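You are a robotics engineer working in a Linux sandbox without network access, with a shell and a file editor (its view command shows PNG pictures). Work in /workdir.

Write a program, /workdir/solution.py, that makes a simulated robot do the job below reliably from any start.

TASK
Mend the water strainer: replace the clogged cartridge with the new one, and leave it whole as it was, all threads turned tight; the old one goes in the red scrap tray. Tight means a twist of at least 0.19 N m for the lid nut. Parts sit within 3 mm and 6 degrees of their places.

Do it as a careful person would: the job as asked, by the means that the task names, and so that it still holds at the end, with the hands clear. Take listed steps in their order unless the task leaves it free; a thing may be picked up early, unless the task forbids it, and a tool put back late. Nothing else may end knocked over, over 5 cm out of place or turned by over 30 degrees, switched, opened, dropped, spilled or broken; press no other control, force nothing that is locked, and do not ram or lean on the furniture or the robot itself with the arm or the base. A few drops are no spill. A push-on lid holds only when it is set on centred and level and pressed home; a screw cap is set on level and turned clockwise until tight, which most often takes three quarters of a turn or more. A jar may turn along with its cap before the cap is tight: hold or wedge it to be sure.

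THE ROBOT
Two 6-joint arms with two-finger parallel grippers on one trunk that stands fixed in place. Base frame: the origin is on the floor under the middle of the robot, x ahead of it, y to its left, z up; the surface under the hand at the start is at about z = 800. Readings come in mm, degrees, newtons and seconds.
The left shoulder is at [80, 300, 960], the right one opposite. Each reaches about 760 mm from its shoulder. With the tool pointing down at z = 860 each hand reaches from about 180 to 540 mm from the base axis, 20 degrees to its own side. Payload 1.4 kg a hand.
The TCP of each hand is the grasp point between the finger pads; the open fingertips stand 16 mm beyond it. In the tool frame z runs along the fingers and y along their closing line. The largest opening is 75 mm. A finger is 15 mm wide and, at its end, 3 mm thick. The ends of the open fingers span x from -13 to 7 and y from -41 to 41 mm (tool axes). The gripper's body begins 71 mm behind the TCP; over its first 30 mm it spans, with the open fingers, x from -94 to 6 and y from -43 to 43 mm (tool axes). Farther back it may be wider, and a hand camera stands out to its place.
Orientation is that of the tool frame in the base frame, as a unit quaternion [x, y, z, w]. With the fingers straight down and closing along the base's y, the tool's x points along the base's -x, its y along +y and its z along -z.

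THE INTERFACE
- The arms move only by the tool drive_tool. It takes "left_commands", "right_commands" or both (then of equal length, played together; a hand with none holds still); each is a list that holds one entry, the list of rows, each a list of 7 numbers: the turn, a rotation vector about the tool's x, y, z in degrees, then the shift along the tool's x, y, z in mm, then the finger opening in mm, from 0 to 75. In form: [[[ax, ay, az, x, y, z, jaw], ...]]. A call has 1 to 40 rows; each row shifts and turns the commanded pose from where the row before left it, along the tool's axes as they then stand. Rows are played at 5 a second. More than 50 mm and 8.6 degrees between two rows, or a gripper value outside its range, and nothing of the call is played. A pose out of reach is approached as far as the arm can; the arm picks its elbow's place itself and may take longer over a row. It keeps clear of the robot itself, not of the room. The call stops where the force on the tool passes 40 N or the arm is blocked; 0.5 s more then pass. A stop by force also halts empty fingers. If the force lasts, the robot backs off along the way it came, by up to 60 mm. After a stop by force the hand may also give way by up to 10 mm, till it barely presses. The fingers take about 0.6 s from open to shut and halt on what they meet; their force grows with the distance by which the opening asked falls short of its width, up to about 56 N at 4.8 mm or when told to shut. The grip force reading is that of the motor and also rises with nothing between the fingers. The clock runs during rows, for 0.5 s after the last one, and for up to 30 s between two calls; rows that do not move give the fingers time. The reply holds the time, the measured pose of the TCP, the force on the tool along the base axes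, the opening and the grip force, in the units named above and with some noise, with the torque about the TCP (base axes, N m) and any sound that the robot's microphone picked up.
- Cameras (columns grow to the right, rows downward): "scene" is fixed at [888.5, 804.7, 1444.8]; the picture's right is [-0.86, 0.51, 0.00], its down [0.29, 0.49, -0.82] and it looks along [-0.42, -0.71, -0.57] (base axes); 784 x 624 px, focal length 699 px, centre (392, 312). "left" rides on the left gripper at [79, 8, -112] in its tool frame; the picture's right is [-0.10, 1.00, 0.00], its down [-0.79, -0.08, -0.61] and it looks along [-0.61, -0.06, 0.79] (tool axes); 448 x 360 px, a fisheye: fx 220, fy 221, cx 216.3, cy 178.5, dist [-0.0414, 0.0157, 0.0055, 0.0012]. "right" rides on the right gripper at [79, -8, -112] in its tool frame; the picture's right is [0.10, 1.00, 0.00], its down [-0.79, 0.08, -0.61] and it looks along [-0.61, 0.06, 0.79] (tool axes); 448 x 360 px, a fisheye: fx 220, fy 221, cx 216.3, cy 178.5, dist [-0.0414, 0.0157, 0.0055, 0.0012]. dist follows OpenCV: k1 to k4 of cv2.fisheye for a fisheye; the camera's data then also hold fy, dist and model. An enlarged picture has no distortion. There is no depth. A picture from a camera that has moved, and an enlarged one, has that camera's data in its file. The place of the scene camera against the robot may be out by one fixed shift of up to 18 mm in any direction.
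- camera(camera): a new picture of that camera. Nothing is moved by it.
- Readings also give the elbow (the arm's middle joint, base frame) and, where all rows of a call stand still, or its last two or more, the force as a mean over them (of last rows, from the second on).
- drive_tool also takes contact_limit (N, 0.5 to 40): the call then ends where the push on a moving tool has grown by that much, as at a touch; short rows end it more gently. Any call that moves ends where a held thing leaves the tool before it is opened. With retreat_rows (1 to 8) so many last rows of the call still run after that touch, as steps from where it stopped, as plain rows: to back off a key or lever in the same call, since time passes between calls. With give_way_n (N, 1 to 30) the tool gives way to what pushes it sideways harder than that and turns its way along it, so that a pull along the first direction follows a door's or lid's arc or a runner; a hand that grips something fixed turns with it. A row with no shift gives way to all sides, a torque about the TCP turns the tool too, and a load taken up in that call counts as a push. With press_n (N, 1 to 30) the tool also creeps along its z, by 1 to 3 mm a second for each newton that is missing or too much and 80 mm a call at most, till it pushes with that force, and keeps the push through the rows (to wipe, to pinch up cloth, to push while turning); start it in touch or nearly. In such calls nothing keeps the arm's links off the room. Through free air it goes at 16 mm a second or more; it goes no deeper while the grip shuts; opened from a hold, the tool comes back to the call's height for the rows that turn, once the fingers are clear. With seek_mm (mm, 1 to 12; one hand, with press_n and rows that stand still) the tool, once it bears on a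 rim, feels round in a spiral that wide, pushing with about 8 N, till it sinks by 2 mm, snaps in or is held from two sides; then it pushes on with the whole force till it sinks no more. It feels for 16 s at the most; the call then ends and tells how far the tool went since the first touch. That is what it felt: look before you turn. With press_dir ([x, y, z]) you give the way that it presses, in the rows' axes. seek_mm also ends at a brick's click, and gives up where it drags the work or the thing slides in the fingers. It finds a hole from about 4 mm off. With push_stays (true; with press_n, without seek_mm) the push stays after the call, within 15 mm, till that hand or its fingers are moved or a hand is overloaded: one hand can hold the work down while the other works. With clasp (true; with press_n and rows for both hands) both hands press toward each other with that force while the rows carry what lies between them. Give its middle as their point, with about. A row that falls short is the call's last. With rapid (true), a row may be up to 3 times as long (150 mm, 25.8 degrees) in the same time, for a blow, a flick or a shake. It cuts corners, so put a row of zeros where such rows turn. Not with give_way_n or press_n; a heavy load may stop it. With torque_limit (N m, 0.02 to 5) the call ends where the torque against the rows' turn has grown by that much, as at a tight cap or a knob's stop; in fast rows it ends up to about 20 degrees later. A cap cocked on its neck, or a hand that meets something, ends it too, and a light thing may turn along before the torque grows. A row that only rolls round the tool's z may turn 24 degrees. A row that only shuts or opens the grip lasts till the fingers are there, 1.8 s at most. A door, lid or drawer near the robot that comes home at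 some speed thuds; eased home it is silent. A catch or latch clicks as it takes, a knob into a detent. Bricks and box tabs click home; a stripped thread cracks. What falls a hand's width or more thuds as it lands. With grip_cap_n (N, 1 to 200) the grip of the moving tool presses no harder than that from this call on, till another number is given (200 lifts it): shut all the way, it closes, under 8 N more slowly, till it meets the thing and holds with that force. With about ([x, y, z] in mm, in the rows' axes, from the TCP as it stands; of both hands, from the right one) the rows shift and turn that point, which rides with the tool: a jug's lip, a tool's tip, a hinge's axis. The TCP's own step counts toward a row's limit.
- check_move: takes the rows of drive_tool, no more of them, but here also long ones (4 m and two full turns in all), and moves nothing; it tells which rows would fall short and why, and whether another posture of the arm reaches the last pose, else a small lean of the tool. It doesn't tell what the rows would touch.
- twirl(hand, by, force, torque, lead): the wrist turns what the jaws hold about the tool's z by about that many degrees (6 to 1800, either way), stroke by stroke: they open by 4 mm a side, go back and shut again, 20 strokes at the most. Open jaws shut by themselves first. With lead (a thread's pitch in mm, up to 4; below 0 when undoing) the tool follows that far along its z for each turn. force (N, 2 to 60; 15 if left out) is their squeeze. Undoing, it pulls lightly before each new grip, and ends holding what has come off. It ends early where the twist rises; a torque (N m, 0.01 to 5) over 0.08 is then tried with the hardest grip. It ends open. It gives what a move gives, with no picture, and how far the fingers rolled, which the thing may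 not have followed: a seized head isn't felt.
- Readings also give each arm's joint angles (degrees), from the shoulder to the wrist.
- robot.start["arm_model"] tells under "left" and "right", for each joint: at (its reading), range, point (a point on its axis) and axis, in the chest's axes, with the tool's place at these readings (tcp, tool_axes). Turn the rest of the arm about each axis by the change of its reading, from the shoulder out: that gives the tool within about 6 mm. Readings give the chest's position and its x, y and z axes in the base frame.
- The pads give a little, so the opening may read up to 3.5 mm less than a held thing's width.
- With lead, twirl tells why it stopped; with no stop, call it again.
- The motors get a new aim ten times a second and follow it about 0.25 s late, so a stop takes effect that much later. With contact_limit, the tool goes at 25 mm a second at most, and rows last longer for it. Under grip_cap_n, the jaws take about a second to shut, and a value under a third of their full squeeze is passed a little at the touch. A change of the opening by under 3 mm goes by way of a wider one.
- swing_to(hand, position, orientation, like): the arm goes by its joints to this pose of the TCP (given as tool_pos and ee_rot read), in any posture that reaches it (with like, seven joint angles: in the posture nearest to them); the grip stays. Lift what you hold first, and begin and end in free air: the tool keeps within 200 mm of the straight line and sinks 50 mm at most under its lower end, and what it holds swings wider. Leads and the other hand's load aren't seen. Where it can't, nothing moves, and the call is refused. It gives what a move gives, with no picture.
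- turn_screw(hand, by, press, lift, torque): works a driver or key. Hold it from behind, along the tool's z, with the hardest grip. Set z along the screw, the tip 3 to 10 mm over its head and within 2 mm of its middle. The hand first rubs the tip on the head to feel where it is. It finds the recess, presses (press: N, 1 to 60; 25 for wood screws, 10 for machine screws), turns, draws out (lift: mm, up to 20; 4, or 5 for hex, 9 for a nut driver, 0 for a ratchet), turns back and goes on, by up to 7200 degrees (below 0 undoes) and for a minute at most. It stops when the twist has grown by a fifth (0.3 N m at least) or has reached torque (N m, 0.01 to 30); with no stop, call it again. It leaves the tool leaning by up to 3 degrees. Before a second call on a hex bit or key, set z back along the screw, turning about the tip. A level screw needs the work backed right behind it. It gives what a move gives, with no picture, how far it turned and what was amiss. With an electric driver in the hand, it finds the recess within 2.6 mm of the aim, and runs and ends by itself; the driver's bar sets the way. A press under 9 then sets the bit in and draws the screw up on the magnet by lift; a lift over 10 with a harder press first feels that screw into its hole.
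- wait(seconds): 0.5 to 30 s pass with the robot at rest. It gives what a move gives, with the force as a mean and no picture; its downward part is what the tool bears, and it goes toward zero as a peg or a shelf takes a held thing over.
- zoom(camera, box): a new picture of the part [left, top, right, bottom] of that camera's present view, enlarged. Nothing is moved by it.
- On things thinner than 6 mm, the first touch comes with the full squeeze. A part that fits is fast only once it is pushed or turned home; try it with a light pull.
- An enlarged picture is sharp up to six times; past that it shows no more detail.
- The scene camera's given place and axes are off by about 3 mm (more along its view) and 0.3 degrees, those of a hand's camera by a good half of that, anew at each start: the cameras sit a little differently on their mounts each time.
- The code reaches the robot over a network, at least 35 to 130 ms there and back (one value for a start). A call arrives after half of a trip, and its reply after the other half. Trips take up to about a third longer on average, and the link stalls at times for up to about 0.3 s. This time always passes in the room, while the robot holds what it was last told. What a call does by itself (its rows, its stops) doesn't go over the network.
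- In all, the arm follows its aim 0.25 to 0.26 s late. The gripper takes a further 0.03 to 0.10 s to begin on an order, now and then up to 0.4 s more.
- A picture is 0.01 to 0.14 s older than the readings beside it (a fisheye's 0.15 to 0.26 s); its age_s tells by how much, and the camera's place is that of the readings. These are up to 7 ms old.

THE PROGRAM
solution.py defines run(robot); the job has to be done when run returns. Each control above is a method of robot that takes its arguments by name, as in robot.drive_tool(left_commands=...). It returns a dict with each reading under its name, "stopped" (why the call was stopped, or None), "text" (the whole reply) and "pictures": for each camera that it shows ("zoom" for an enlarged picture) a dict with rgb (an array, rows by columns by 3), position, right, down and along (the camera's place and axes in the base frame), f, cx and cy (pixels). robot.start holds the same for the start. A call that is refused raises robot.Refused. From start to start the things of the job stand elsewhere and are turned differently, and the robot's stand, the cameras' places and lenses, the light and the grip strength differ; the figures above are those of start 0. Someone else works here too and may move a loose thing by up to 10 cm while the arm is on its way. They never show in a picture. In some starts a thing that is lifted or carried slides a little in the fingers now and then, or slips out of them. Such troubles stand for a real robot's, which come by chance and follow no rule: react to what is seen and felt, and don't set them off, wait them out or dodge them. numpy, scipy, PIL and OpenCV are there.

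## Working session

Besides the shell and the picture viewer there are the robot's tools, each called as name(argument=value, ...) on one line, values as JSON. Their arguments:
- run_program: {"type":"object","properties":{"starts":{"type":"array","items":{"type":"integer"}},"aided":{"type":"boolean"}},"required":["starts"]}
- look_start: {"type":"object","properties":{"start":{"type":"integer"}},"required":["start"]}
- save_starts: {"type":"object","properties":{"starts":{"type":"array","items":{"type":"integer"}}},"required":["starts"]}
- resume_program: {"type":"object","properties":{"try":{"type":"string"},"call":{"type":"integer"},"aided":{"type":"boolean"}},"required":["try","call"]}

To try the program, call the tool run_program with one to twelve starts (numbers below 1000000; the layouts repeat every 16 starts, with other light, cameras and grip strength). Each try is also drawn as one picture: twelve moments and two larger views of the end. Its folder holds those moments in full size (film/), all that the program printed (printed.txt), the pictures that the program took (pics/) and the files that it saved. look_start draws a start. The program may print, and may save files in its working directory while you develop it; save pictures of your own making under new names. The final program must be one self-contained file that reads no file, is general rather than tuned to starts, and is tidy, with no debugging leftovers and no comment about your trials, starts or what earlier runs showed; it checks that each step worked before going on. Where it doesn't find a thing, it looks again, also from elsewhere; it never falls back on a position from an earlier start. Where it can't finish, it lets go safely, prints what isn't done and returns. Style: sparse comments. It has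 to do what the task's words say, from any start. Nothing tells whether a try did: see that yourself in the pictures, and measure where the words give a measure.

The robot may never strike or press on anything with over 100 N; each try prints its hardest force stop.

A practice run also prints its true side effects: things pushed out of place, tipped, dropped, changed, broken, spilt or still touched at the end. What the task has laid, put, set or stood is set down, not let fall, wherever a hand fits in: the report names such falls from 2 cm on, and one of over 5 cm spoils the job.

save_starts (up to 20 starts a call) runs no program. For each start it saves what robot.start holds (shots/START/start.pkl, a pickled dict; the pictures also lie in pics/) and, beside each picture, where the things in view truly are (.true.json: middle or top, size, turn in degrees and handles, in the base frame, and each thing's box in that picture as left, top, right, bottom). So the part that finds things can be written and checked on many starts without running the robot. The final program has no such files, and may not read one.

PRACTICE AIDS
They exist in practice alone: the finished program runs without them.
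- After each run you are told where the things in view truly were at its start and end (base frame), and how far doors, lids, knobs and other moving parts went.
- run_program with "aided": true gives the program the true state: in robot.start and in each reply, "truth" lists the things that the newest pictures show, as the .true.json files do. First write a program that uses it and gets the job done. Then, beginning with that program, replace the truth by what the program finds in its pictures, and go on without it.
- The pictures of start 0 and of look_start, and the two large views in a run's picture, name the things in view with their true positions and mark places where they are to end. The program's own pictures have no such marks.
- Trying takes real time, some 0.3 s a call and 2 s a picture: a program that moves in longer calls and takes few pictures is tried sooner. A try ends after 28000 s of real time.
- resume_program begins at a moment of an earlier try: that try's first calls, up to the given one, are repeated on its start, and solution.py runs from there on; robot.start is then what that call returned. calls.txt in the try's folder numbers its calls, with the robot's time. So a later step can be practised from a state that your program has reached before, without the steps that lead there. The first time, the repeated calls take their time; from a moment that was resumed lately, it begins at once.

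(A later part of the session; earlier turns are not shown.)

run_program(starts=[640,642,643,645,646,647,648,650,651,652,653,655], aided=false)

```text
start 640: the program ran to its end; ended at 712 s after 432 calls; force stops 0; side effects: none; picture: runs/037_start640/film.png
truly, at the start (base frame, mm): strainer body middle [378.0, -104.0, 830.0], turned -77.0 degrees; new cartridge middle [478.0, -89.0, 825.0], turned 152.0 degrees; strainer lid middle [378.0, -104.0, 854.0], turned -77.0 degrees; lid nut middle [365.0, -50.0, 858.0], turned -77.0 degrees; lid nut middle [391.0, -159.0, 858.0], turned -77.0 degrees; red scrap tray top [418.0, 113.0, 804.0], turned -89.0 degrees; strainer leaflet middle [383.0, 401.0, 933.0], turned -92.0 degrees; spares board middle [395.0, -372.0, 810.0], turned -101.0 degrees; scrap tray middle [418.0, 113.0, 815.0], turned -89.0 degrees; tool head middle [555.0, -304.0, 825.0], turned 147.0 degrees; green sample pin middle [570.0, 229.0, 831.0], turned -90.0 degrees; silver sample puck middle [570.0, 250.0, 812.0], turned -90.0 degrees; yellow sample pin middle [548.0, 157.0, 831.0], turned -90.0 degrees; white sample pin middle [540.0, 133.0, 831.0], turned -90.0 degrees; yellow sample pin middle [590.0, 243.0, 831.0], turned -90.0 degrees; green sample pin middle [572.0, 157.0, 831.0], turned -90.0 degrees
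truly, at the end (base frame, mm): strainer body middle [378.0, -104.0, 830.0], turned -77.0 degrees; new cartridge middle [378.0, -105.0, 833.0], turned 156.0 degrees; strainer lid middle [378.0, -105.0, 854.0], turned -77.0 degrees; lid nut middle [365.0, -50.0, 858.0], turned -116.0 degrees; lid nut middle [391.0, -159.0, 858.0], turned -145.0 degrees; clogged cartridge middle [416.0, 106.0, 829.0], turned -40.0 degrees; red scrap tray top [418.0, 113.0, 804.0], turned -89.0 degrees; strainer leaflet middle [383.0, 401.0, 933.0], turned -92.0 degrees; spares board middle [395.0, -372.0, 810.0], turned -101.0 degrees; scrap tray middle [418.0, 113.0, 815.0], turned -89.0 degrees; tool head middle [555.0, -304.0, 825.0], turned 147.0 degrees; left shutter lamp middle [552.0, -523.0, 885.0], turned -90.0 degrees; green sample pin middle [570.0, 229.0, 831.0], turned -90.0 degrees; x-ray lamp middle [513.0, -600.0, 885.0], turned -90.0 degrees; yellow sample pin middle [548.0, 157.0, 831.0], turned -90.0 degrees; white sample pin middle [540.0, 133.0, 831.0], turned -90.0 degrees
truly, parts that move: table top drawer slides from 0 (shut) to 340 (open) mm: 0 at the start, 0 to 0 on the way, 0 at the end; right shutter button slides from 0 (shut) to 3 (open) mm: -0 at the start, -0 to -0 on the way, -0 at the end; scan button slides from 0 (shut) to 3 (open) mm: -0 at the start, -0 to -0 on the way, -0 at the end; left shutter button slides from 0 (shut) to 3 (open) mm: -0 at the start, -0 to -0 on the way, -0 at the end
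A nut is down on the lid, tight at 0.39 N m.
A nut is down on the lid, tight at 0.35 N m.
The strainer is mended.

start 642: the program ran to its end; ended at 745 s after 457 calls; force stops 0; side effects: none; picture: runs/037_start642/film.png
truly, at the start (base frame, mm): strainer body middle [441.0, -23.0, 830.0], turned -125.0 degrees; new cartridge middle [297.0, 33.0, 825.0], turned 166.0 degrees; strainer lid middle [441.0, -23.0, 854.0], turned -125.0 degrees; lid nut middle [474.0, 23.0, 858.0], turned -125.0 degrees; lid nut middle [409.0, -68.0, 858.0], turned -125.0 degrees; red scrap tray top [405.0, 155.0, 804.0], turned -90.0 degrees; spares board middle [366.0, -258.0, 810.0], turned -73.0 degrees; tool head middle [555.0, -254.0, 825.0], turned 147.0 degrees; left shutter lamp middle [552.0, -473.0, 885.0], turned -90.0 degrees; scrap tray middle [405.0, 155.0, 815.0], turned -90.0 degrees; x-ray lamp middle [514.0, -550.0, 885.0], turned -90.0 degrees; scan button middle [688.0, -150.0, 863.0], slid to -0.0 (shut 0.0, open 3.0); right shutter lamp middle [499.0, -626.0, 885.0], turned -90.0 degrees; left mirror knob middle [640.0, -487.0, 1039.0], turned to 0.0 degrees (shut -150.0, open 150.0); white sample pin middle [540.0, 184.0, 831.0], turned -90.0 degrees; yellow sample pin middle [548.0, 207.0, 831.0], turned -90.0 degrees
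truly, at the end (base frame, mm): strainer body middle [441.0, -23.0, 830.0], turned -125.0 degrees; new cartridge middle [441.0, -23.0, 833.0], turned 136.0 degrees; strainer lid middle [441.0, -23.0, 854.0], turned -125.0 degrees; lid nut middle [474.0, 23.0, 858.0], turned -167.0 degrees; lid nut middle [409.0, -68.0, 858.0], turned -174.0 degrees; clogged cartridge middle [406.0, 145.0, 829.0], turned -96.0 degrees; red scrap tray top [405.0, 155.0, 804.0], turned -90.0 degrees; strainer leaflet middle [365.0, 448.0, 933.0], turned -92.0 degrees; spares board middle [366.0, -258.0, 810.0], turned -73.0 degrees; scrap tray middle [405.0, 155.0, 815.0], turned -90.0 degrees; left shutter lamp middle [552.0, -473.0, 885.0], turned -90.0 degrees; x-ray lamp middle [514.0, -550.0, 885.0], turned -90.0 degrees; tool head middle [555.0, -254.0, 825.0], turned 147.0 degrees; white sample pin middle [540.0, 184.0, 831.0], turned -90.0 degrees; yellow sample pin middle [548.0, 207.0, 831.0], turned -90.0 degrees; green sample pin middle [570.0, 279.0, 831.0], turned -90.0 degrees
truly, parts that move: scan button slides from 0 (shut) to 3 (open) mm: -0 at the start, -0 to -0 on the way, -0 at the end; left mirror knob turns from -150 (shut) to 150 (open) degrees: 0 at the start, 0 to 0 on the way, 0 at the end; right shutter button slides from 0 (shut) to 3 (open) mm: -0 at the start, -0 to -0 on the way, -0 at the end; left shutter button slides from 0 (shut) to 3 (open) mm: -0 at the start, -0 to -0 on the way, -0 at the end; x-ray off button slides from 0 (shut) to 3 (open) mm: -0 at the start, -0 to -0 on the way, -0 at the end
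A nut is down on the lid, tight at 0.45 N m.
A nut is down on the lid, tight at 0.36 N m.
The strainer is mended.

start 643: the program ran to its end; ended at 777 s after 479 calls; force stops 0; side effects: none; picture: runs/037_start643/film.png
truly, at the start (base frame, mm): strainer body middle [450.0, -50.0, 830.0], turned -91.0 degrees; new cartridge middle [526.0, -233.0, 825.0], turned -114.0 degrees; strainer lid middle [450.0, -50.0, 854.0], turned -91.0 degrees; lid nut middle [451.0, 6.0, 858.0], turned -91.0 degrees; lid nut middle [448.0, -106.0, 858.0], turned -91.0 degrees; red scrap tray top [435.0, 131.0, 804.0], turned -89.0 degrees; scrap tray middle [435.0, 131.0, 815.0], turned -89.0 degrees; spares board middle [395.0, -315.0, 810.0], turned -90.0 degrees; tool head middle [605.0, -254.0, 825.0], turned 147.0 degrees; strainer leaflet middle [401.0, 443.0, 933.0], turned -89.0 degrees; white sample pin middle [590.0, 183.0, 831.0], turned -90.0 degrees; yellow sample pin middle [598.0, 207.0, 831.0], turned -90.0 degrees; red sample pin middle [610.0, 169.0, 831.0], turned -90.0 degrees; red sample puck middle [610.0, 190.0, 812.0], turned -90.0 degrees; green sample pin middle [622.0, 207.0, 831.0], turned -90.0 degrees; blue sample pin middle [630.0, 183.0, 831.0], turned -90.0 degrees
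truly, at the end (base frame, mm): strainer body middle [450.0, -50.0, 830.0], turned -91.0 degrees; new cartridge middle [450.0, -51.0, 833.0], turned -90.0 degrees; strainer lid middle [449.0, -51.0, 854.0], turned -91.0 degrees; lid nut middle [451.0, 6.0, 858.0], turned -150.0 degrees; lid nut middle [448.0, -106.0, 858.0], turned 164.0 degrees; clogged cartridge middle [434.0, 122.0, 829.0], turned -62.0 degrees; red scrap tray top [435.0, 131.0, 804.0], turned -89.0 degrees; strainer leaflet middle [401.0, 443.0, 933.0], turned -89.0 degrees; spares board middle [395.0, -315.0, 810.0], turned -90.0 degrees; scrap tray middle [435.0, 131.0, 815.0], turned -89.0 degrees; left shutter lamp middle [602.0, -473.0, 885.0], turned -90.0 degrees; x-ray lamp middle [563.0, -550.0, 885.0], turned -90.0 degrees; white sample pin middle [590.0, 183.0, 831.0], turned -90.0 degrees; yellow sample pin middle [598.0, 207.0, 831.0], turned -90.0 degrees; tool head middle [605.0, -254.0, 825.0], turned 147.0 degrees; green sample pin middle [620.0, 279.0, 831.0], turned -90.0 degrees
truly, parts that move: table top drawer slides from 0 (shut) to 340 (open) mm: 0 at the start, 0 to 0 on the way, 0 at the end; right shutter button slides from 0 (shut) to 3 (open) mm: -0 at the start, -0 to -0 on the way, -0 at the end; left shutter button slides from 0 (shut) to 3 (open) mm: -0 at the start, -0 to -0 on the way, -0 at the end; scan button slides from 0 (shut) to 3 (open) mm: -0 at the start, -0 to -0 on the way, -0 at the end; voltage dial turns from 0 (shut) to 270 (open) degrees: 270 at the start, 270 to 270 on the way, 270 at the end; left mirror knob turns from -150 (shut) to 150 (open) degrees: 0 at the start, 0 to 0 on the way, 0 at the end
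A nut is down on the lid, tight at 0.38 N m.
A nut is down on the lid, tight at 0.41 N m.
The strainer is mended.

start 645: the program ran to its end; ended at 689 s after 423 calls; force stops 0; side effects: none; picture: runs/037_start645/film.png
truly, at the start (base frame, mm): strainer body middle [443.0, 91.0, 830.0], turned -103.0 degrees; new cartridge middle [317.0, 32.0, 825.0], turned 155.0 degrees; strainer lid middle [443.0, 91.0, 854.0], turned -103.0 degrees; lid nut middle [455.0, 145.0, 858.0], turned -103.0 degrees; lid nut middle [430.0, 36.0, 858.0], turned -103.0 degrees; red scrap tray top [406.0, 288.0, 804.0], turned -100.0 degrees; spares board middle [398.0, -171.0, 810.0], turned -85.0 degrees; x-ray lamp middle [514.0, -400.0, 885.0], turned -90.0 degrees; left shutter lamp middle [552.0, -323.0, 885.0], turned -90.0 degrees; right shutter lamp middle [499.0, -476.0, 885.0], turned -90.0 degrees; scrap tray middle [406.0, 288.0, 815.0], turned -100.0 degrees; tool head middle [555.0, -104.0, 825.0], turned 147.0 degrees; left mirror knob middle [640.0, -337.0, 1039.0], turned to 0.0 degrees (shut -150.0, open 150.0); small spot lamp middle [548.0, -615.0, 943.0], turned -90.0 degrees; white sample pin middle [540.0, 334.0, 831.0], turned -90.0 degrees; red sample pin middle [560.0, 319.0, 831.0], turned -90.0 degrees
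truly, at the end (base frame, mm): strainer body middle [442.0, 91.0, 830.0], turned -103.0 degrees; new cartridge middle [442.0, 91.0, 833.0], turned -129.0 degrees; strainer lid middle [442.0, 91.0, 854.0], turned -103.0 degrees; lid nut middle [455.0, 145.0, 858.0], turned -142.0 degrees; lid nut middle [430.0, 36.0, 858.0], turned -142.0 degrees; clogged cartridge middle [398.0, 278.0, 829.0], turned -76.0 degrees; red scrap tray top [406.0, 288.0, 804.0], turned -100.0 degrees; scrap tray middle [406.0, 288.0, 815.0], turned -100.0 degrees; x-ray lamp middle [514.0, -400.0, 885.0], turned -90.0 degrees; spares board middle [398.0, -171.0, 810.0], turned -85.0 degrees; right shutter lamp middle [499.0, -476.0, 885.0], turned -90.0 degrees; left shutter lamp middle [552.0, -323.0, 885.0], turned -90.0 degrees; white sample pin middle [540.0, 334.0, 831.0], turned -90.0 degrees; strainer leaflet middle [371.0, 614.0, 933.0], turned -90.0 degrees; yellow sample pin middle [548.0, 357.0, 831.0], turned -90.0 degrees; red sample pin middle [560.0, 319.0, 831.0], turned -90.0 degrees
truly, parts that move: left mirror knob turns from -150 (shut) to 150 (open) degrees: 0 at the start, 0 to 0 on the way, 0 at the end; scan button slides from 0 (shut) to 3 (open) mm: -0 at the start, -0 to -0 on the way, -0 at the end; right shutter button slides from 0 (shut) to 3 (open) mm: -0 at the start, -0 to -0 on the way, -0 at the end; left shutter button slides from 0 (shut) to 3 (open) mm: -0 at the start, -0 to -0 on the way, -0 at the end
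A nut is down on the lid, tight at 0.39 N m.
A nut is down on the lid, tight at 0.38 N m.
The strainer is mended.

start 646: the program ran to its end; ended at 754 s after 465 calls; force stops 0; side effects: none; picture: runs/037_start646/film.png
truly, at the start (base frame, mm): strainer body middle [430.0, 13.0, 830.0], turned -109.0 degrees; new cartridge middle [527.0, -182.0, 825.0], turned 171.0 degrees; strainer lid middle [430.0, 13.0, 854.0], turned -109.0 degrees; lid nut middle [448.0, 65.0, 858.0], turned -109.0 degrees; lid nut middle [411.0, -40.0, 858.0], turned -109.0 degrees; red scrap tray top [415.0, 208.0, 804.0], turned -88.0 degrees; scrap tray middle [415.0, 208.0, 815.0], turned -88.0 degrees; strainer leaflet middle [409.0, 513.0, 933.0], turned -92.0 degrees; spares board middle [403.0, -239.0, 810.0], turned -82.0 degrees; white sample pin middle [590.0, 234.0, 831.0], turned -90.0 degrees; yellow sample pin middle [598.0, 257.0, 831.0], turned -90.0 degrees; red sample pin middle [610.0, 219.0, 831.0], turned -90.0 degrees; green sample pin middle [620.0, 329.0, 831.0], turned -90.0 degrees; red sample puck middle [610.0, 240.0, 812.0], turned -90.0 degrees; green sample pin middle [622.0, 257.0, 831.0], turned -90.0 degrees; silver sample puck middle [620.0, 350.0, 812.0], turned -90.0 degrees
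truly, at the end (base frame, mm): strainer body middle [430.0, 13.0, 830.0], turned -109.0 degrees; strainer lid middle [429.0, 13.0, 854.0], turned -109.0 degrees; lid nut middle [448.0, 66.0, 858.0], turned 5.0 degrees; lid nut middle [411.0, -40.0, 858.0], turned -145.0 degrees; clogged cartridge middle [411.0, 199.0, 829.0], turned -79.0 degrees; red scrap tray top [415.0, 208.0, 804.0], turned -88.0 degrees; spares board middle [403.0, -239.0, 810.0], turned -82.0 degrees; scrap tray middle [415.0, 208.0, 815.0], turned -88.0 degrees; strainer leaflet middle [409.0, 513.0, 933.0], turned -92.0 degrees; x-ray lamp middle [564.0, -500.0, 885.0], turned -90.0 degrees; left shutter lamp middle [602.0, -423.0, 885.0], turned -90.0 degrees; white sample pin middle [590.0, 234.0, 831.0], turned -90.0 degrees; yellow sample pin middle [598.0, 257.0, 831.0], turned -90.0 degrees; right shutter lamp middle [549.0, -576.0, 885.0], turned -90.0 degrees; red sample pin middle [610.0, 219.0, 831.0], turned -90.0 degrees; red sample puck middle [610.0, 240.0, 812.0], turned -90.0 degrees
truly, parts that move: right shutter button slides from 0 (shut) to 3 (open) mm: -0 at the start, -0 to -0 on the way, -0 at the end; scan button slides from 0 (shut) to 3 (open) mm: -0 at the start, -0 to -0 on the way, -0 at the end; left shutter button slides from 0 (shut) to 3 (open) mm: -0 at the start, -0 to -0 on the way, -0 at the end; voltage dial turns from 0 (shut) to 270 (open) degrees: 270 at the start, 270 to 270 on the way, 270 at the end
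A nut is down on the lid, tight at 0.36 N m.
A nut is down on the lid, tight at 0.36 N m.
The strainer is mended.

start 647: the program ran to its end; ended at 765 s after 482 calls; force stops 0; side effects: none; picture: runs/037_start647/film.png
truly, at the start (base frame, mm): strainer body middle [432.0, 11.0, 830.0], turned -70.0 degrees; new cartridge middle [456.0, -204.0, 831.0], turned -73.0 degrees; strainer lid middle [432.0, 11.0, 854.0], turned -70.0 degrees; lid nut middle [413.0, 64.0, 858.0], turned -70.0 degrees; lid nut middle [451.0, -41.0, 858.0], turned -70.0 degrees; red scrap tray top [409.0, 205.0, 804.0], turned -92.0 degrees; spares board middle [430.0, -274.0, 810.0], turned -73.0 degrees; left shutter lamp middle [602.0, -423.0, 885.0], turned -90.0 degrees; tool head middle [605.0, -204.0, 825.0], turned 147.0 degrees; x-ray lamp middle [564.0, -500.0, 885.0], turned -90.0 degrees; scrap tray middle [409.0, 205.0, 815.0], turned -92.0 degrees; right shutter lamp middle [549.0, -576.0, 885.0], turned -90.0 degrees; left mirror knob middle [690.0, -437.0, 1039.0], turned to 0.0 degrees (shut -150.0, open 150.0); scan button middle [738.0, -100.0, 863.0], slid to -0.0 (shut 0.0, open 3.0); white sample pin middle [590.0, 234.0, 831.0], turned -90.0 degrees; red sample pin middle [610.0, 219.0, 831.0], turned -90.0 degrees
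truly, at the end (base frame, mm): strainer body middle [432.0, 11.0, 830.0], turned -70.0 degrees; strainer lid middle [432.0, 11.0, 854.0], turned -70.0 degrees; lid nut middle [413.0, 64.0, 858.0], turned -91.0 degrees; lid nut middle [451.0, -41.0, 858.0], turned -110.0 degrees; clogged cartridge middle [408.0, 195.0, 829.0], turned -42.0 degrees; red scrap tray top [409.0, 205.0, 804.0], turned -92.0 degrees; spares board middle [430.0, -274.0, 810.0], turned -73.0 degrees; strainer leaflet middle [418.0, 500.0, 933.0], turned -91.0 degrees; scrap tray middle [409.0, 205.0, 815.0], turned -92.0 degrees; x-ray lamp middle [564.0, -500.0, 885.0], turned -90.0 degrees; left shutter lamp middle [602.0, -423.0, 885.0], turned -90.0 degrees; right shutter lamp middle [549.0, -576.0, 885.0], turned -90.0 degrees; white sample pin middle [590.0, 234.0, 831.0], turned -90.0 degrees; yellow sample pin middle [598.0, 257.0, 831.0], turned -90.0 degrees; tool head middle [605.0, -204.0, 825.0], turned 147.0 degrees; green sample pin middle [620.0, 329.0, 831.0], turned -90.0 degrees
truly, parts that move: left mirror knob turns from -150 (shut) to 150 (open) degrees: 0 at the start, 0 to 0 on the way, 0 at the end; scan button slides from 0 (shut) to 3 (open) mm: -0 at the start, -0 to -0 on the way, -0 at the end; right shutter button slides from 0 (shut) to 3 (open) mm: -0 at the start, -0 to -0 on the way, -0 at the end; left shutter button slides from 0 (shut) to 3 (open) mm: -0 at the start, -0 to -0 on the way, -0 at the end; voltage dial turns from 0 (shut) to 270 (open) degrees: 270 at the start, 270 to 270 on the way, 270 at the end
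A nut is down on the lid, tight at 0.35 N m.
A nut is down on the lid, tight at 0.40 N m.
The strainer is mended.

start 648: the program ran to its end; ended at 690 s after 426 calls; force stops 0; side effects: none; picture: runs/037_start648/film.png
truly, at the start (base frame, mm): strainer body middle [435.0, 1.0, 830.0], turned -74.0 degrees; new cartridge middle [296.0, 61.0, 825.0], turned 32.0 degrees; strainer lid middle [435.0, 1.0, 854.0], turned -74.0 degrees; lid nut middle [419.0, 54.0, 858.0], turned -74.0 degrees; lid nut middle [450.0, -53.0, 858.0], turned -74.0 degrees; red scrap tray top [344.0, 181.0, 804.0], turned -89.0 degrees; spares board middle [355.0, -254.0, 810.0], turned -81.0 degrees; left shutter lamp middle [552.0, -423.0, 885.0], turned -90.0 degrees; tool head middle [555.0, -204.0, 825.0], turned 147.0 degrees; x-ray lamp middle [514.0, -500.0, 885.0], turned -90.0 degrees; scrap tray middle [344.0, 181.0, 815.0], turned -89.0 degrees; right shutter lamp middle [499.0, -576.0, 885.0], turned -90.0 degrees; left mirror knob middle [640.0, -437.0, 1039.0], turned to 0.0 degrees (shut -150.0, open 150.0); scan button middle [688.0, -100.0, 863.0], slid to -0.0 (shut 0.0, open 3.0); white sample pin middle [540.0, 234.0, 831.0], turned -90.0 degrees; red sample pin middle [560.0, 219.0, 831.0], turned -90.0 degrees
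truly, at the end (base frame, mm): strainer body middle [435.0, 1.0, 830.0], turned -74.0 degrees; new cartridge middle [434.0, 1.0, 833.0], turned 54.0 degrees; strainer lid middle [434.0, 1.0, 854.0], turned -74.0 degrees; lid nut middle [419.0, 54.0, 858.0], turned -112.0 degrees; lid nut middle [450.0, -53.0, 858.0], turned -143.0 degrees; clogged cartridge middle [339.0, 171.0, 829.0], turned -46.0 degrees; red scrap tray top [344.0, 181.0, 804.0], turned -89.0 degrees; spares board middle [355.0, -254.0, 810.0], turned -81.0 degrees; scrap tray middle [344.0, 181.0, 815.0], turned -89.0 degrees; strainer leaflet middle [376.0, 496.0, 933.0], turned -88.0 degrees; x-ray lamp middle [514.0, -500.0, 885.0], turned -90.0 degrees; left shutter lamp middle [552.0, -423.0, 885.0], turned -90.0 degrees; right shutter lamp middle [499.0, -576.0, 885.0], turned -90.0 degrees; white sample pin middle [540.0, 234.0, 831.0], turned -90.0 degrees; yellow sample pin middle [548.0, 257.0, 831.0], turned -90.0 degrees; red sample pin middle [560.0, 219.0, 831.0], turned -90.0 degrees
truly, parts that move: left mirror knob turns from -150 (shut) to 150 (open) degrees: 0 at the start, 0 to 0 on the way, 0 at the end; scan button slides from 0 (shut) to 3 (open) mm: -0 at the start, -0 to -0 on the way, -0 at the end; right shutter button slides from 0 (shut) to 3 (open) mm: -0 at the start, -0 to -0 on the way, -0 at the end; left shutter button slides from 0 (shut) to 3 (open) mm: -0 at the start, -0 to -0 on the way, -0 at the end; voltage dial turns from 0 (shut) to 270 (open) degrees: 270 at the start, 270 to 270 on the way, 270 at the end; x-ray off button slides from 0 (shut) to 3 (open) mm: -0 at the start, -0 to -0 on the way, -0 at the end
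A nut is down on the lid, tight at 0.34 N m.
A nut is down on the lid, tight at 0.34 N m.
The strainer is mended.

start 650: the program ran to its end; ended at 723 s after 448 calls; force stops 0; side effects: none; picture: runs/037_start650/film.png
truly, at the start (base frame, mm): strainer body middle [460.0, 116.0, 830.0], turned -103.0 degrees; new cartridge middle [478.0, -31.0, 825.0], turned -51.0 degrees; strainer lid middle [460.0, 116.0, 854.0], turned -103.0 degrees; lid nut middle [472.0, 171.0, 858.0], turned -103.0 degrees; lid nut middle [447.0, 62.0, 858.0], turned -103.0 degrees; red scrap tray top [389.0, 300.0, 804.0], turned -93.0 degrees; x-ray lamp middle [514.0, -400.0, 885.0], turned -90.0 degrees; left shutter lamp middle [552.0, -323.0, 885.0], turned -90.0 degrees; spares board middle [409.0, -156.0, 810.0], turned -89.0 degrees; right shutter lamp middle [499.0, -476.0, 885.0], turned -90.0 degrees; scrap tray middle [389.0, 300.0, 815.0], turned -93.0 degrees; tool head middle [555.0, -104.0, 825.0], turned 147.0 degrees; left mirror knob middle [640.0, -337.0, 1039.0], turned to 0.0 degrees (shut -150.0, open 150.0); white sample pin middle [540.0, 334.0, 831.0], turned -90.0 degrees; yellow sample pin middle [548.0, 357.0, 831.0], turned -90.0 degrees; red sample pin middle [560.0, 319.0, 831.0], turned -90.0 degrees
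truly, at the end (base frame, mm): strainer body middle [459.0, 116.0, 830.0], turned -103.0 degrees; new cartridge middle [459.0, 117.0, 833.0], turned -37.0 degrees; strainer lid middle [459.0, 116.0, 854.0], turned -103.0 degrees; lid nut middle [472.0, 171.0, 858.0], turned -97.0 degrees; lid nut middle [446.0, 62.0, 858.0], turned -153.0 degrees; clogged cartridge middle [390.0, 290.0, 829.0], turned -79.0 degrees; red scrap tray top [389.0, 300.0, 804.0], turned -93.0 degrees; scrap tray middle [389.0, 300.0, 815.0], turned -93.0 degrees; x-ray lamp middle [514.0, -400.0, 885.0], turned -90.0 degrees; right shutter lamp middle [499.0, -476.0, 885.0], turned -90.0 degrees; spares board middle [409.0, -156.0, 810.0], turned -89.0 degrees; left shutter lamp middle [552.0, -323.0, 885.0], turned -90.0 degrees; white sample pin middle [540.0, 334.0, 831.0], turned -90.0 degrees; strainer leaflet middle [363.0, 619.0, 933.0], turned -87.0 degrees; yellow sample pin middle [548.0, 357.0, 831.0], turned -90.0 degrees; red sample pin middle [560.0, 319.0, 831.0], turned -90.0 degrees
truly, parts that move: left mirror knob turns from -150 (shut) to 150 (open) degrees: 0 at the start, 0 to 0 on the way, 0 at the end; scan button slides from 0 (shut) to 3 (open) mm: -0 at the start, -0 to -0 on the way, -0 at the end; right shutter button slides from 0 (shut) to 3 (open) mm: -0 at the start, -0 to -0 on the way, -0 at the end; left shutter button slides from 0 (shut) to 3 (open) mm: -0 at the start, -0 to -0 on the way, -0 at the end; x-ray off button slides from 0 (shut) to 3 (open) mm: -0 at the start, -0 to -0 on the way, -0 at the end; voltage dial turns from 0 (shut) to 270 (open) degrees: 270 at the start, 270 to 270 on the way, 270 at the end
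A nut is down on the lid, tight at 0.37 N m.
A nut is down on the lid, tight at 0.35 N m.
The strainer is mended.

start 651: the program ran to its end; ended at 768 s after 469 calls; force stops 0; side effects: none; picture: runs/037_start651/film.png
truly, at the start (base frame, mm): strainer body middle [402.0, 49.0, 830.0], turned -47.0 degrees; new cartridge middle [529.0, 4.0, 825.0], turned -101.0 degrees; strainer lid middle [402.0, 49.0, 854.0], turned -47.0 degrees; lid nut middle [364.0, 90.0, 858.0], turned -47.0 degrees; lid nut middle [441.0, 8.0, 858.0], turned -47.0 degrees; red scrap tray top [392.0, 242.0, 804.0], turned -106.0 degrees; spares board middle [395.0, -216.0, 810.0], turned -94.0 degrees; left shutter lamp middle [602.0, -373.0, 885.0], turned -90.0 degrees; x-ray lamp middle [564.0, -450.0, 885.0], turned -90.0 degrees; right shutter lamp middle [549.0, -526.0, 885.0], turned -90.0 degrees; tool head middle [605.0, -154.0, 825.0], turned 147.0 degrees; scrap tray middle [392.0, 242.0, 815.0], turned -106.0 degrees; left mirror knob middle [690.0, -387.0, 1039.0], turned to 0.0 degrees (shut -150.0, open 150.0); small spot lamp middle [598.0, -665.0, 943.0], turned -90.0 degrees; scan button middle [738.0, -50.0, 863.0], slid to -0.0 (shut 0.0, open 3.0); white sample pin middle [590.0, 284.0, 831.0], turned -90.0 degrees
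truly, at the end (base frame, mm): strainer body middle [402.0, 49.0, 830.0], turned -47.0 degrees; new cartridge middle [402.0, 49.0, 833.0], turned -110.0 degrees; strainer lid middle [402.0, 50.0, 854.0], turned -47.0 degrees; lid nut middle [364.0, 90.0, 858.0], turned -72.0 degrees; lid nut middle [440.0, 8.0, 858.0], turned -101.0 degrees; clogged cartridge middle [388.0, 229.0, 829.0], turned -17.0 degrees; red scrap tray top [392.0, 242.0, 804.0], turned -106.0 degrees; scrap tray middle [392.0, 242.0, 815.0], turned -106.0 degrees; spares board middle [395.0, -216.0, 810.0], turned -94.0 degrees; strainer leaflet middle [394.0, 547.0, 933.0], turned -92.0 degrees; x-ray lamp middle [564.0, -450.0, 885.0], turned -90.0 degrees; left shutter lamp middle [602.0, -373.0, 885.0], turned -90.0 degrees; right shutter lamp middle [549.0, -526.0, 885.0], turned -90.0 degrees; white sample pin middle [590.0, 284.0, 831.0], turned -90.0 degrees; yellow sample pin middle [598.0, 307.0, 831.0], turned -90.0 degrees; red sample pin middle [610.0, 269.0, 831.0], turned -90.0 degrees
truly, parts that move: left mirror knob turns from -150 (shut) to 150 (open) degrees: 0 at the start, 0 to 0 on the way, 0 at the end; scan button slides from 0 (shut) to 3 (open) mm: -0 at the start, -0 to -0 on the way, -0 at the end; right shutter button slides from 0 (shut) to 3 (open) mm: -0 at the start, -0 to -0 on the way, -0 at the end; left shutter button slides from 0 (shut) to 3 (open) mm: -0 at the start, -0 to -0 on the way, -0 at the end; voltage dial turns from 0 (shut) to 270 (open) degrees: 270 at the start, 270 to 270 on the way, 270 at the end; cold stream switch turns from 0 (shut) to 90 (open) degrees: 90 at the start, 90 to 90 on the way, 90 at the end; x-ray off button slides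 from 0 (shut) to 3 (open) mm: -0 at the start, -0 to -0 on the way, -0 at the end; generator selector turns from 0 (shut) to 90 (open) degrees: 90 at the start, 90 to 90 on the way, 90 at the end
A nut is down on the lid, tight at 0.38 N m.
A nut is down on the lid, tight at 0.39 N m.
The strainer is mended.

start 652: the program ran to its end; ended at 846 s after 510 calls; force stops 0; side effects: none; picture: runs/037_start652/film.png
truly, at the start (base frame, mm): strainer body middle [470.0, 17.0, 830.0], turned -124.0 degrees; new cartridge middle [477.0, -264.0, 825.0], turned -174.0 degrees; strainer lid middle [470.0, 17.0, 854.0], turned -124.0 degrees; lid nut middle [501.0, 63.0, 858.0], turned -124.0 degrees; lid nut middle [438.0, -29.0, 858.0], turned -124.0 degrees; red scrap tray top [399.0, 200.0, 804.0], turned -95.0 degrees; yellow sample pin middle [548.0, 257.0, 831.0], turned -90.0 degrees; green sample pin middle [570.0, 329.0, 831.0], turned -90.0 degrees; white sample pin middle [540.0, 234.0, 831.0], turned -90.0 degrees; green sample pin middle [572.0, 257.0, 831.0], turned -90.0 degrees; red sample puck middle [560.0, 240.0, 812.0], turned -90.0 degrees; silver sample puck middle [570.0, 350.0, 812.0], turned -90.0 degrees; yellow sample pin middle [590.0, 344.0, 831.0], turned -90.0 degrees; red sample pin middle [560.0, 219.0, 831.0], turned -90.0 degrees; blue sample pin middle [580.0, 234.0, 831.0], turned -90.0 degrees; spares board middle [334.0, -199.0, 810.0], turned -92.0 degrees
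truly, at the end (base frame, mm): strainer body middle [470.0, 17.0, 830.0], turned -124.0 degrees; new cartridge middle [470.0, 17.0, 833.0], turned -141.0 degrees; strainer lid middle [469.0, 17.0, 854.0], turned -124.0 degrees; lid nut middle [501.0, 64.0, 858.0], turned -146.0 degrees; lid nut middle [439.0, -29.0, 858.0], turned -165.0 degrees; clogged cartridge middle [397.0, 190.0, 829.0], turned -98.0 degrees; red scrap tray top [399.0, 200.0, 804.0], turned -95.0 degrees; spares board middle [334.0, -199.0, 810.0], turned -92.0 degrees; strainer leaflet middle [351.0, 498.0, 933.0], turned -94.0 degrees; scrap tray middle [399.0, 200.0, 815.0], turned -95.0 degrees; x-ray lamp middle [514.0, -500.0, 885.0], turned -90.0 degrees; left shutter lamp middle [552.0, -423.0, 885.0], turned -90.0 degrees; right shutter lamp middle [499.0, -576.0, 885.0], turned -90.0 degrees; white sample pin middle [540.0, 234.0, 831.0], turned -90.0 degrees; yellow sample pin middle [548.0, 257.0, 831.0], turned -90.0 degrees; tool head middle [555.0, -204.0, 825.0], turned 147.0 degrees
truly, parts that move: right shutter button slides from 0 (shut) to 3 (open) mm: -0 at the start, -0 to -0 on the way, -0 at the end; left shutter button slides from 0 (shut) to 3 (open) mm: -0 at the start, -0 to -0 on the way, -0 at the end; scan button slides from 0 (shut) to 3 (open) mm: -0 at the start, -0 to -0 on the way, -0 at the end; voltage dial turns from 0 (shut) to 270 (open) degrees: 270 at the start, 270 to 270 on the way, 270 at the end; cold stream switch turns from 0 (shut) to 90 (open) degrees: 90 at the start, 90 to 90 on the way, 90 at the end; x-ray off button slides from 0 (shut) to 3 (open) mm: -0 at the start, -0 to -0 on the way, -0 at the end; left mirror knob turns from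 -150 (shut) to 150 (open) degrees: 0 at the start, 0 to 0 on the way, 0 at the end
A nut is down on the lid, tight at 0.37 N m.
A nut is down on the lid, tight at 0.34 N m.
The strainer is mended.

start 653: the program ran to its end; ended at 726 s after 454 calls; force stops 0; side effects: none; picture: runs/037_start653/film.png
truly, at the start (base frame, mm): strainer body middle [472.0, 77.0, 830.0], turned -120.0 degrees; new cartridge middle [392.0, -111.0, 831.0], turned -97.0 degrees; strainer lid middle [472.0, 77.0, 854.0], turned -120.0 degrees; lid nut middle [500.0, 126.0, 858.0], turned -120.0 degrees; lid nut middle [444.0, 29.0, 858.0], turned -120.0 degrees; red scrap tray top [369.0, 265.0, 804.0], turned -104.0 degrees; spares board middle [340.0, -165.0, 810.0], turned -97.0 degrees; left shutter lamp middle [552.0, -373.0, 885.0], turned -90.0 degrees; x-ray lamp middle [514.0, -450.0, 885.0], turned -90.0 degrees; scrap tray middle [369.0, 265.0, 815.0], turned -104.0 degrees; right shutter lamp middle [499.0, -526.0, 885.0], turned -90.0 degrees; tool head middle [555.0, -154.0, 825.0], turned 147.0 degrees; left mirror knob middle [640.0, -387.0, 1039.0], turned to 0.0 degrees (shut -150.0, open 150.0); white sample pin middle [540.0, 284.0, 831.0], turned -90.0 degrees; yellow sample pin middle [548.0, 307.0, 831.0], turned -90.0 degrees; red sample pin middle [560.0, 269.0, 831.0], turned -90.0 degrees
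truly, at the end (base frame, mm): strainer body middle [472.0, 77.0, 830.0], turned -120.0 degrees; new cartridge middle [471.0, 77.0, 833.0], turned -74.0 degrees; strainer lid middle [471.0, 78.0, 854.0], turned -120.0 degrees; lid nut middle [500.0, 126.0, 858.0], turned -71.0 degrees; lid nut middle [444.0, 29.0, 858.0], turned -156.0 degrees; clogged cartridge middle [369.0, 254.0, 829.0], turned -93.0 degrees; red scrap tray top [369.0, 265.0, 804.0], turned -104.0 degrees; scrap tray middle [369.0, 265.0, 815.0], turned -104.0 degrees; spares board middle [340.0, -165.0, 810.0], turned -97.0 degrees; x-ray lamp middle [514.0, -450.0, 885.0], turned -90.0 degrees; strainer leaflet middle [344.0, 570.0, 933.0], turned -91.0 degrees; left shutter lamp middle [552.0, -373.0, 885.0], turned -90.0 degrees; right shutter lamp middle [499.0, -526.0, 885.0], turned -90.0 degrees; white sample pin middle [540.0, 284.0, 831.0], turned -90.0 degrees; yellow sample pin middle [548.0, 307.0, 831.0], turned -90.0 degrees; red sample pin middle [560.0, 269.0, 831.0], turned -90.0 degrees
truly, parts that move: left mirror knob turns from -150 (shut) to 150 (open) degrees: 0 at the start, 0 to 0 on the way, 0 at the end; right shutter button slides from 0 (shut) to 3 (open) mm: -0 at the start, -0 to -0 on the way, -0 at the end; scan button slides from 0 (shut) to 3 (open) mm: -0 at the start, -0 to -0 on the way, -0 at the end; left shutter button slides from 0 (shut) to 3 (open) mm: -0 at the start, -0 to -0 on the way, -0 at the end; x-ray off button slides from 0 (shut) to 3 (open) mm: -0 at the start, -0 to -0 on the way, -0 at the end; voltage dial turns from 0 (shut) to 270 (open) degrees: 270 at the start, 270 to 270 on the way, 270 at the end
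A nut is down on the lid, tight at 0.41 N m.
A nut is down on the lid, tight at 0.42 N m.
The strainer is mended.

start 655: the program ran to its end; ended at 695 s after 414 calls; force stops 0; side effects: none; picture: runs/037_start655/film.png
truly, at the start (base frame, mm): strainer body middle [394.0, 101.0, 830.0], turned -65.0 degrees; new cartridge middle [525.0, 29.0, 825.0], turned 172.0 degrees; strainer lid middle [394.0, 101.0, 854.0], turned -65.0 degrees; lid nut middle [371.0, 151.0, 858.0], turned -65.0 degrees; lid nut middle [418.0, 50.0, 858.0], turned -65.0 degrees; red scrap tray top [496.0, 285.0, 804.0], turned -95.0 degrees; spares board middle [423.0, -145.0, 810.0], turned -71.0 degrees; x-ray lamp middle [564.0, -400.0, 885.0], turned -90.0 degrees; left shutter lamp middle [602.0, -323.0, 885.0], turned -90.0 degrees; right shutter lamp middle [549.0, -476.0, 885.0], turned -90.0 degrees; tool head middle [605.0, -104.0, 825.0], turned 147.0 degrees; scrap tray middle [496.0, 285.0, 815.0], turned -95.0 degrees; left mirror knob middle [690.0, -337.0, 1039.0], turned to 0.0 degrees (shut -150.0, open 150.0); small spot lamp middle [598.0, -615.0, 943.0], turned -90.0 degrees; white sample pin middle [590.0, 334.0, 831.0], turned -90.0 degrees; red sample pin middle [610.0, 319.0, 831.0], turned -90.0 degrees
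truly, at the end (base frame, mm): strainer body middle [394.0, 101.0, 830.0], turned -65.0 degrees; strainer lid middle [395.0, 101.0, 854.0], turned -65.0 degrees; lid nut middle [371.0, 152.0, 858.0], turned -137.0 degrees; lid nut middle [418.0, 50.0, 858.0], turned -91.0 degrees; clogged cartridge middle [493.0, 273.0, 829.0], turned -37.0 degrees; red scrap tray top [496.0, 285.0, 804.0], turned -95.0 degrees; spares board middle [423.0, -145.0, 810.0], turned -71.0 degrees; x-ray lamp middle [564.0, -400.0, 885.0], turned -90.0 degrees; scrap tray middle [496.0, 285.0, 815.0], turned -95.0 degrees; right shutter lamp middle [549.0, -476.0, 885.0], turned -90.0 degrees; left shutter lamp middle [602.0, -323.0, 885.0], turned -90.0 degrees; strainer leaflet middle [420.0, 594.0, 933.0], turned -89.0 degrees; white sample pin middle [590.0, 334.0, 831.0], turned -90.0 degrees; yellow sample pin middle [598.0, 357.0, 831.0], turned -90.0 degrees; red sample pin middle [610.0, 319.0, 831.0], turned -90.0 degrees; red sample puck middle [610.0, 340.0, 812.0], turned -90.0 degrees
truly, parts that move: left mirror knob turns from -150 (shut) to 150 (open) degrees: 0 at the start, 0 to 0 on the way, 0 at the end; right shutter button slides from 0 (shut) to 3 (open) mm: -0 at the start, -0 to -0 on the way, -0 at the end; scan button slides from 0 (shut) to 3 (open) mm: -0 at the start, -0 to -0 on the way, -0 at the end; left shutter button slides from 0 (shut) to 3 (open) mm: -0 at the start, -0 to -0 on the way, -0 at the end; voltage dial turns from 0 (shut) to 270 (open) degrees: 270 at the start, 270 to 270 on the way, 270 at the end; cold stream switch turns from 0 (shut) to 90 (open) degrees: 90 at the start, 90 to 90 on the way, 90 at the end
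A nut is down on the lid, tight at 0.34 N m.
A nut is down on the lid, tight at 0.36 N m.
The strainer is mended.
```

```bash
cd /workdir && cmp solution.py runs/037_start640/solution.py && echo same file; for d in runs/037_*; do echo -n "$(basename $d) "; awk '$4=="camera"{c++; s=s" "int($2)} $4=="swing_to"{w++} END{print "whole pics",c,"swings",w+0,":",s}' $d/calls.txt; done; python3 - <<'E'
import glob,cv2,numpy as np,os
rows=[]
for s in (646,647,655):
    f=sorted(glob.glob(f'/workdir/runs/037_start{s}/pics/*.png'))
    g=f[int(len(f)*.50):int(len(f)*.72)]
    g=[g[i] for i in np.linspace(0,len(g)-1,16).astype(int)]
    ims=[]
    for x in g:
        i=cv2.resize(cv2.imread(x),(160,145),interpolation=cv2.INTER_AREA)
        cv2.putText(i,'%d %s'%(s,os.path.basename(x)[:3]),(3,14),0,.45,(0,255,255),1);ims.append(i)
    rows+= [np.hstack(ims[:8]),np.hstack(ims[8:])]
cv2.imwrite('v/a.png',np.vstack(rows))
E
```

```text
same file
037_start640 whole pics 10 swings 0 :  5 9 12 16 19 133 256 279 294 323
037_start642 whole pics 13 swings 1 :  7 11 14 17 21 137 152 280 282 309 347 355 593
037_start643 whole pics 12 swings 0 :  6 11 14 18 22 137 152 263 291 332 603 608
037_start645 whole pics 11 swings 0 :  6 11 14 17 21 28 140 260 281 314 318
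037_start646 whole pics 12 swings 1 :  6 12 15 19 23 133 148 269 295 329 429 435
037_start647 whole pics 14 swings 0 :  7 11 14 18 22 140 156 278 308 345 348 351 361 454
037_start648 whole pics 10 swings 0 :  6 11 14 17 21 135 150 260 285 317
037_start650 whole pics 10 swings 0 :  6 11 14 17 21 27 151 271 293 330
037_start651 whole pics 13 swings 0 :  7 11 14 18 21 144 159 277 279 304 307 343 346
037_start652 whole pics 11 swings 0 :  14 18 28 31 35 39 191 208 350 375 414
037_start653 whole pics 12 swings 0 :  6 10 19 23 27 31 37 153 282 303 305 339
037_start655 whole pics 12 swings 0 :  6 11 14 18 21 28 145 267 289 324 391 397
```

View /workdir/v/a.png

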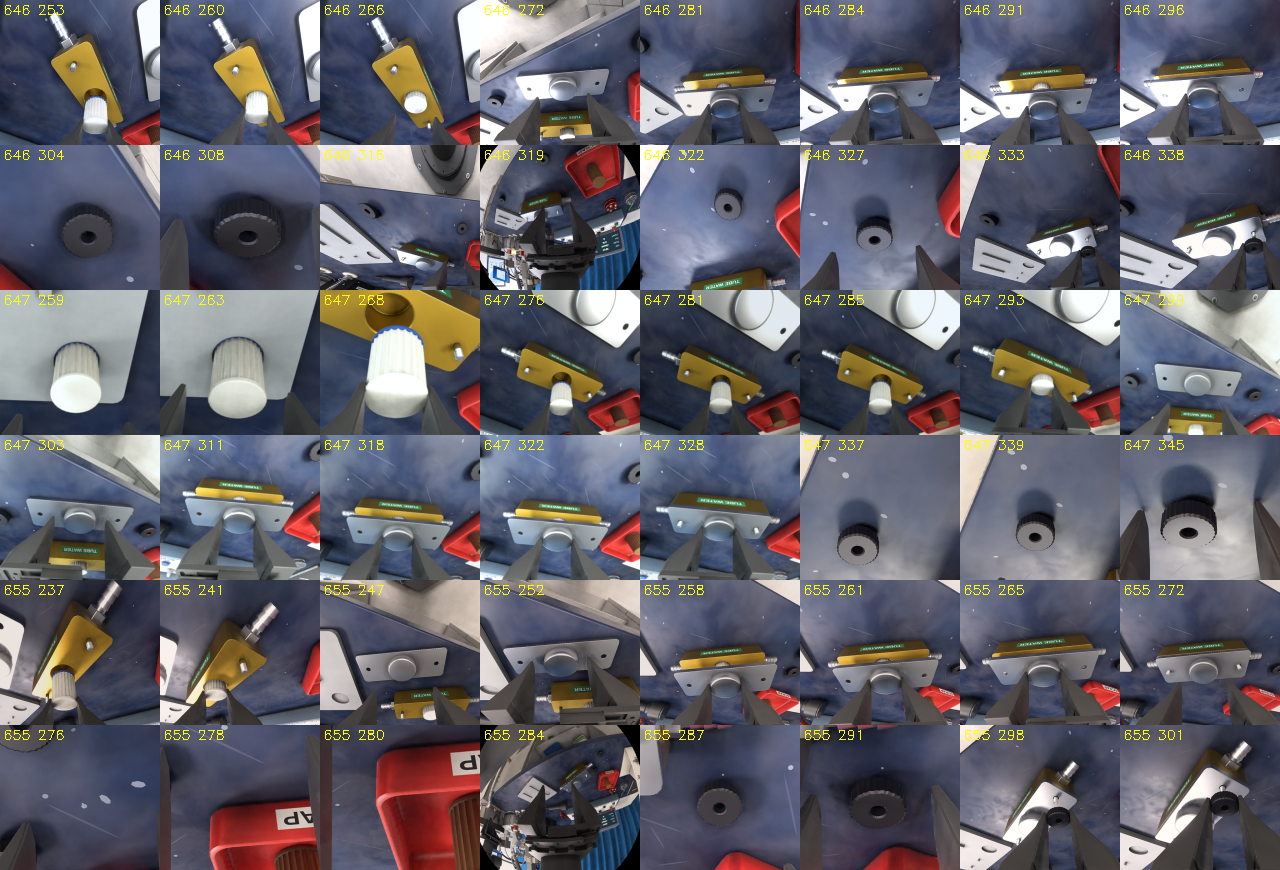

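```bash
cd /workdir && python3 - <<'E'
import glob,cv2,numpy as np,os
rows=[]
for s,t0 in ((642,593),(643,603),(646,429),(647,348),(647,454),(655,391)):
    f=sorted(glob.glob(f'/workdir/runs/037_start{s}/pics/*.png'))[3:]
    calls=[l.split() for l in open(f'/workdir/runs/037_start{s}/calls.txt') if l[0].isdigit()]
    t=[float(c[1]) for c in calls if c[3] in('camera','zoom')]
    # the pictures are thinned out, so place them by the whole ones
    whole=[float(c[1]) for c in calls if c[3]=='camera']; wf=[i for i,x in enumerate(f) if 'zoom' not in x]
    k=wf[int(np.argmin(np.abs(np.array(whole)-t0-.5)))] if len(wf)==len(whole) else None
    print(s,len(wf),len(whole),k,[c[1] for c in calls if c[3]=='swing_to'])
    ims=[]
    for x in f[k-4:k+4]:
        i=cv2.resize(cv2.imread(x),(160,145),interpolation=cv2.INTER_AREA)
        cv2.putText(i,'%d %s'%(s,os.path.basename(x)[:3]),(3,14),0,.45,(0,255,255),1);ims.append(i)
    rows.append(np.hstack(ims))
cv2.imwrite('v/a.png',np.vstack(rows))
E
```

```text
642 13 13 120 ['593.2']
643 12 12 124 []
646 12 12 98 ['429.4']
647 14 14 73 []
647 14 14 112 []
655 12 12 85 []
```

View /workdir/v/a.png

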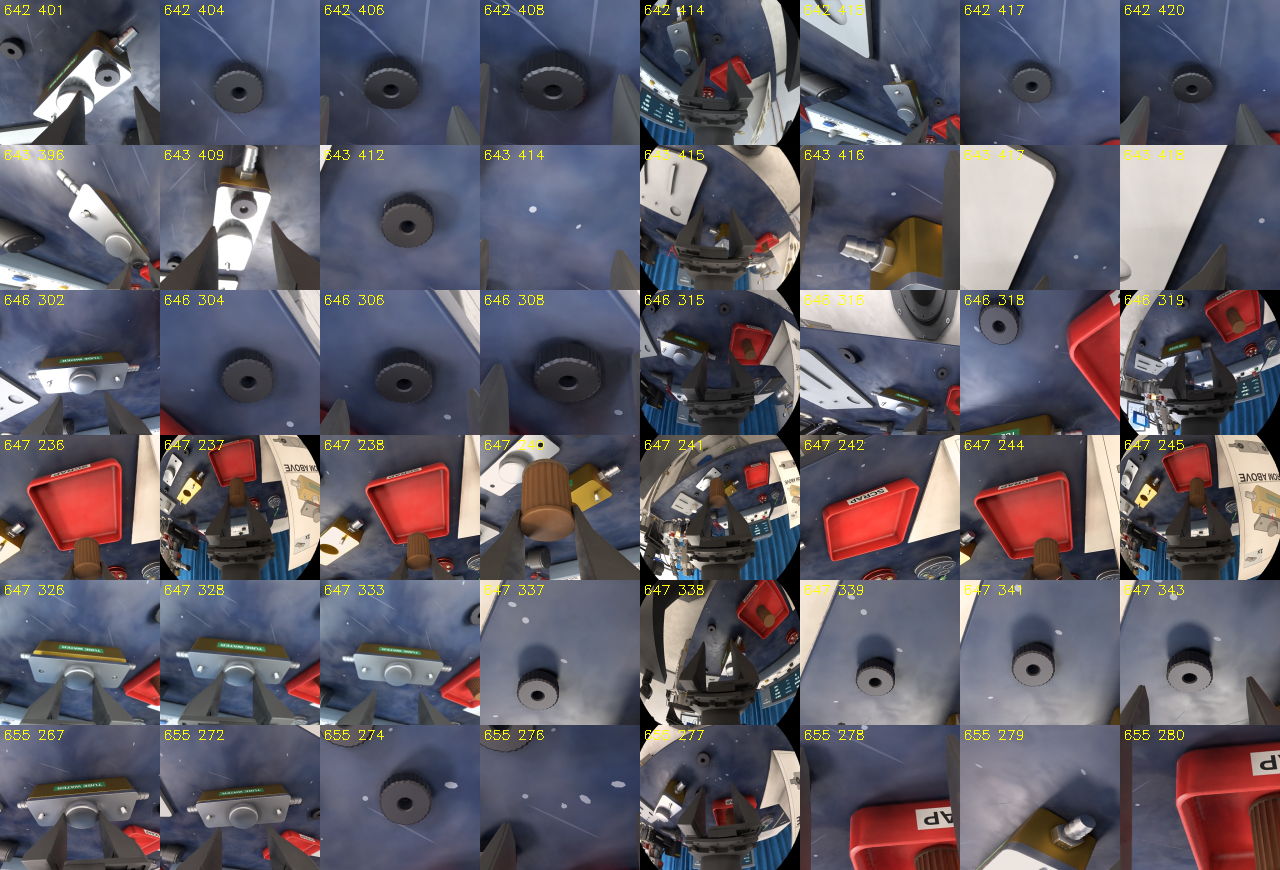

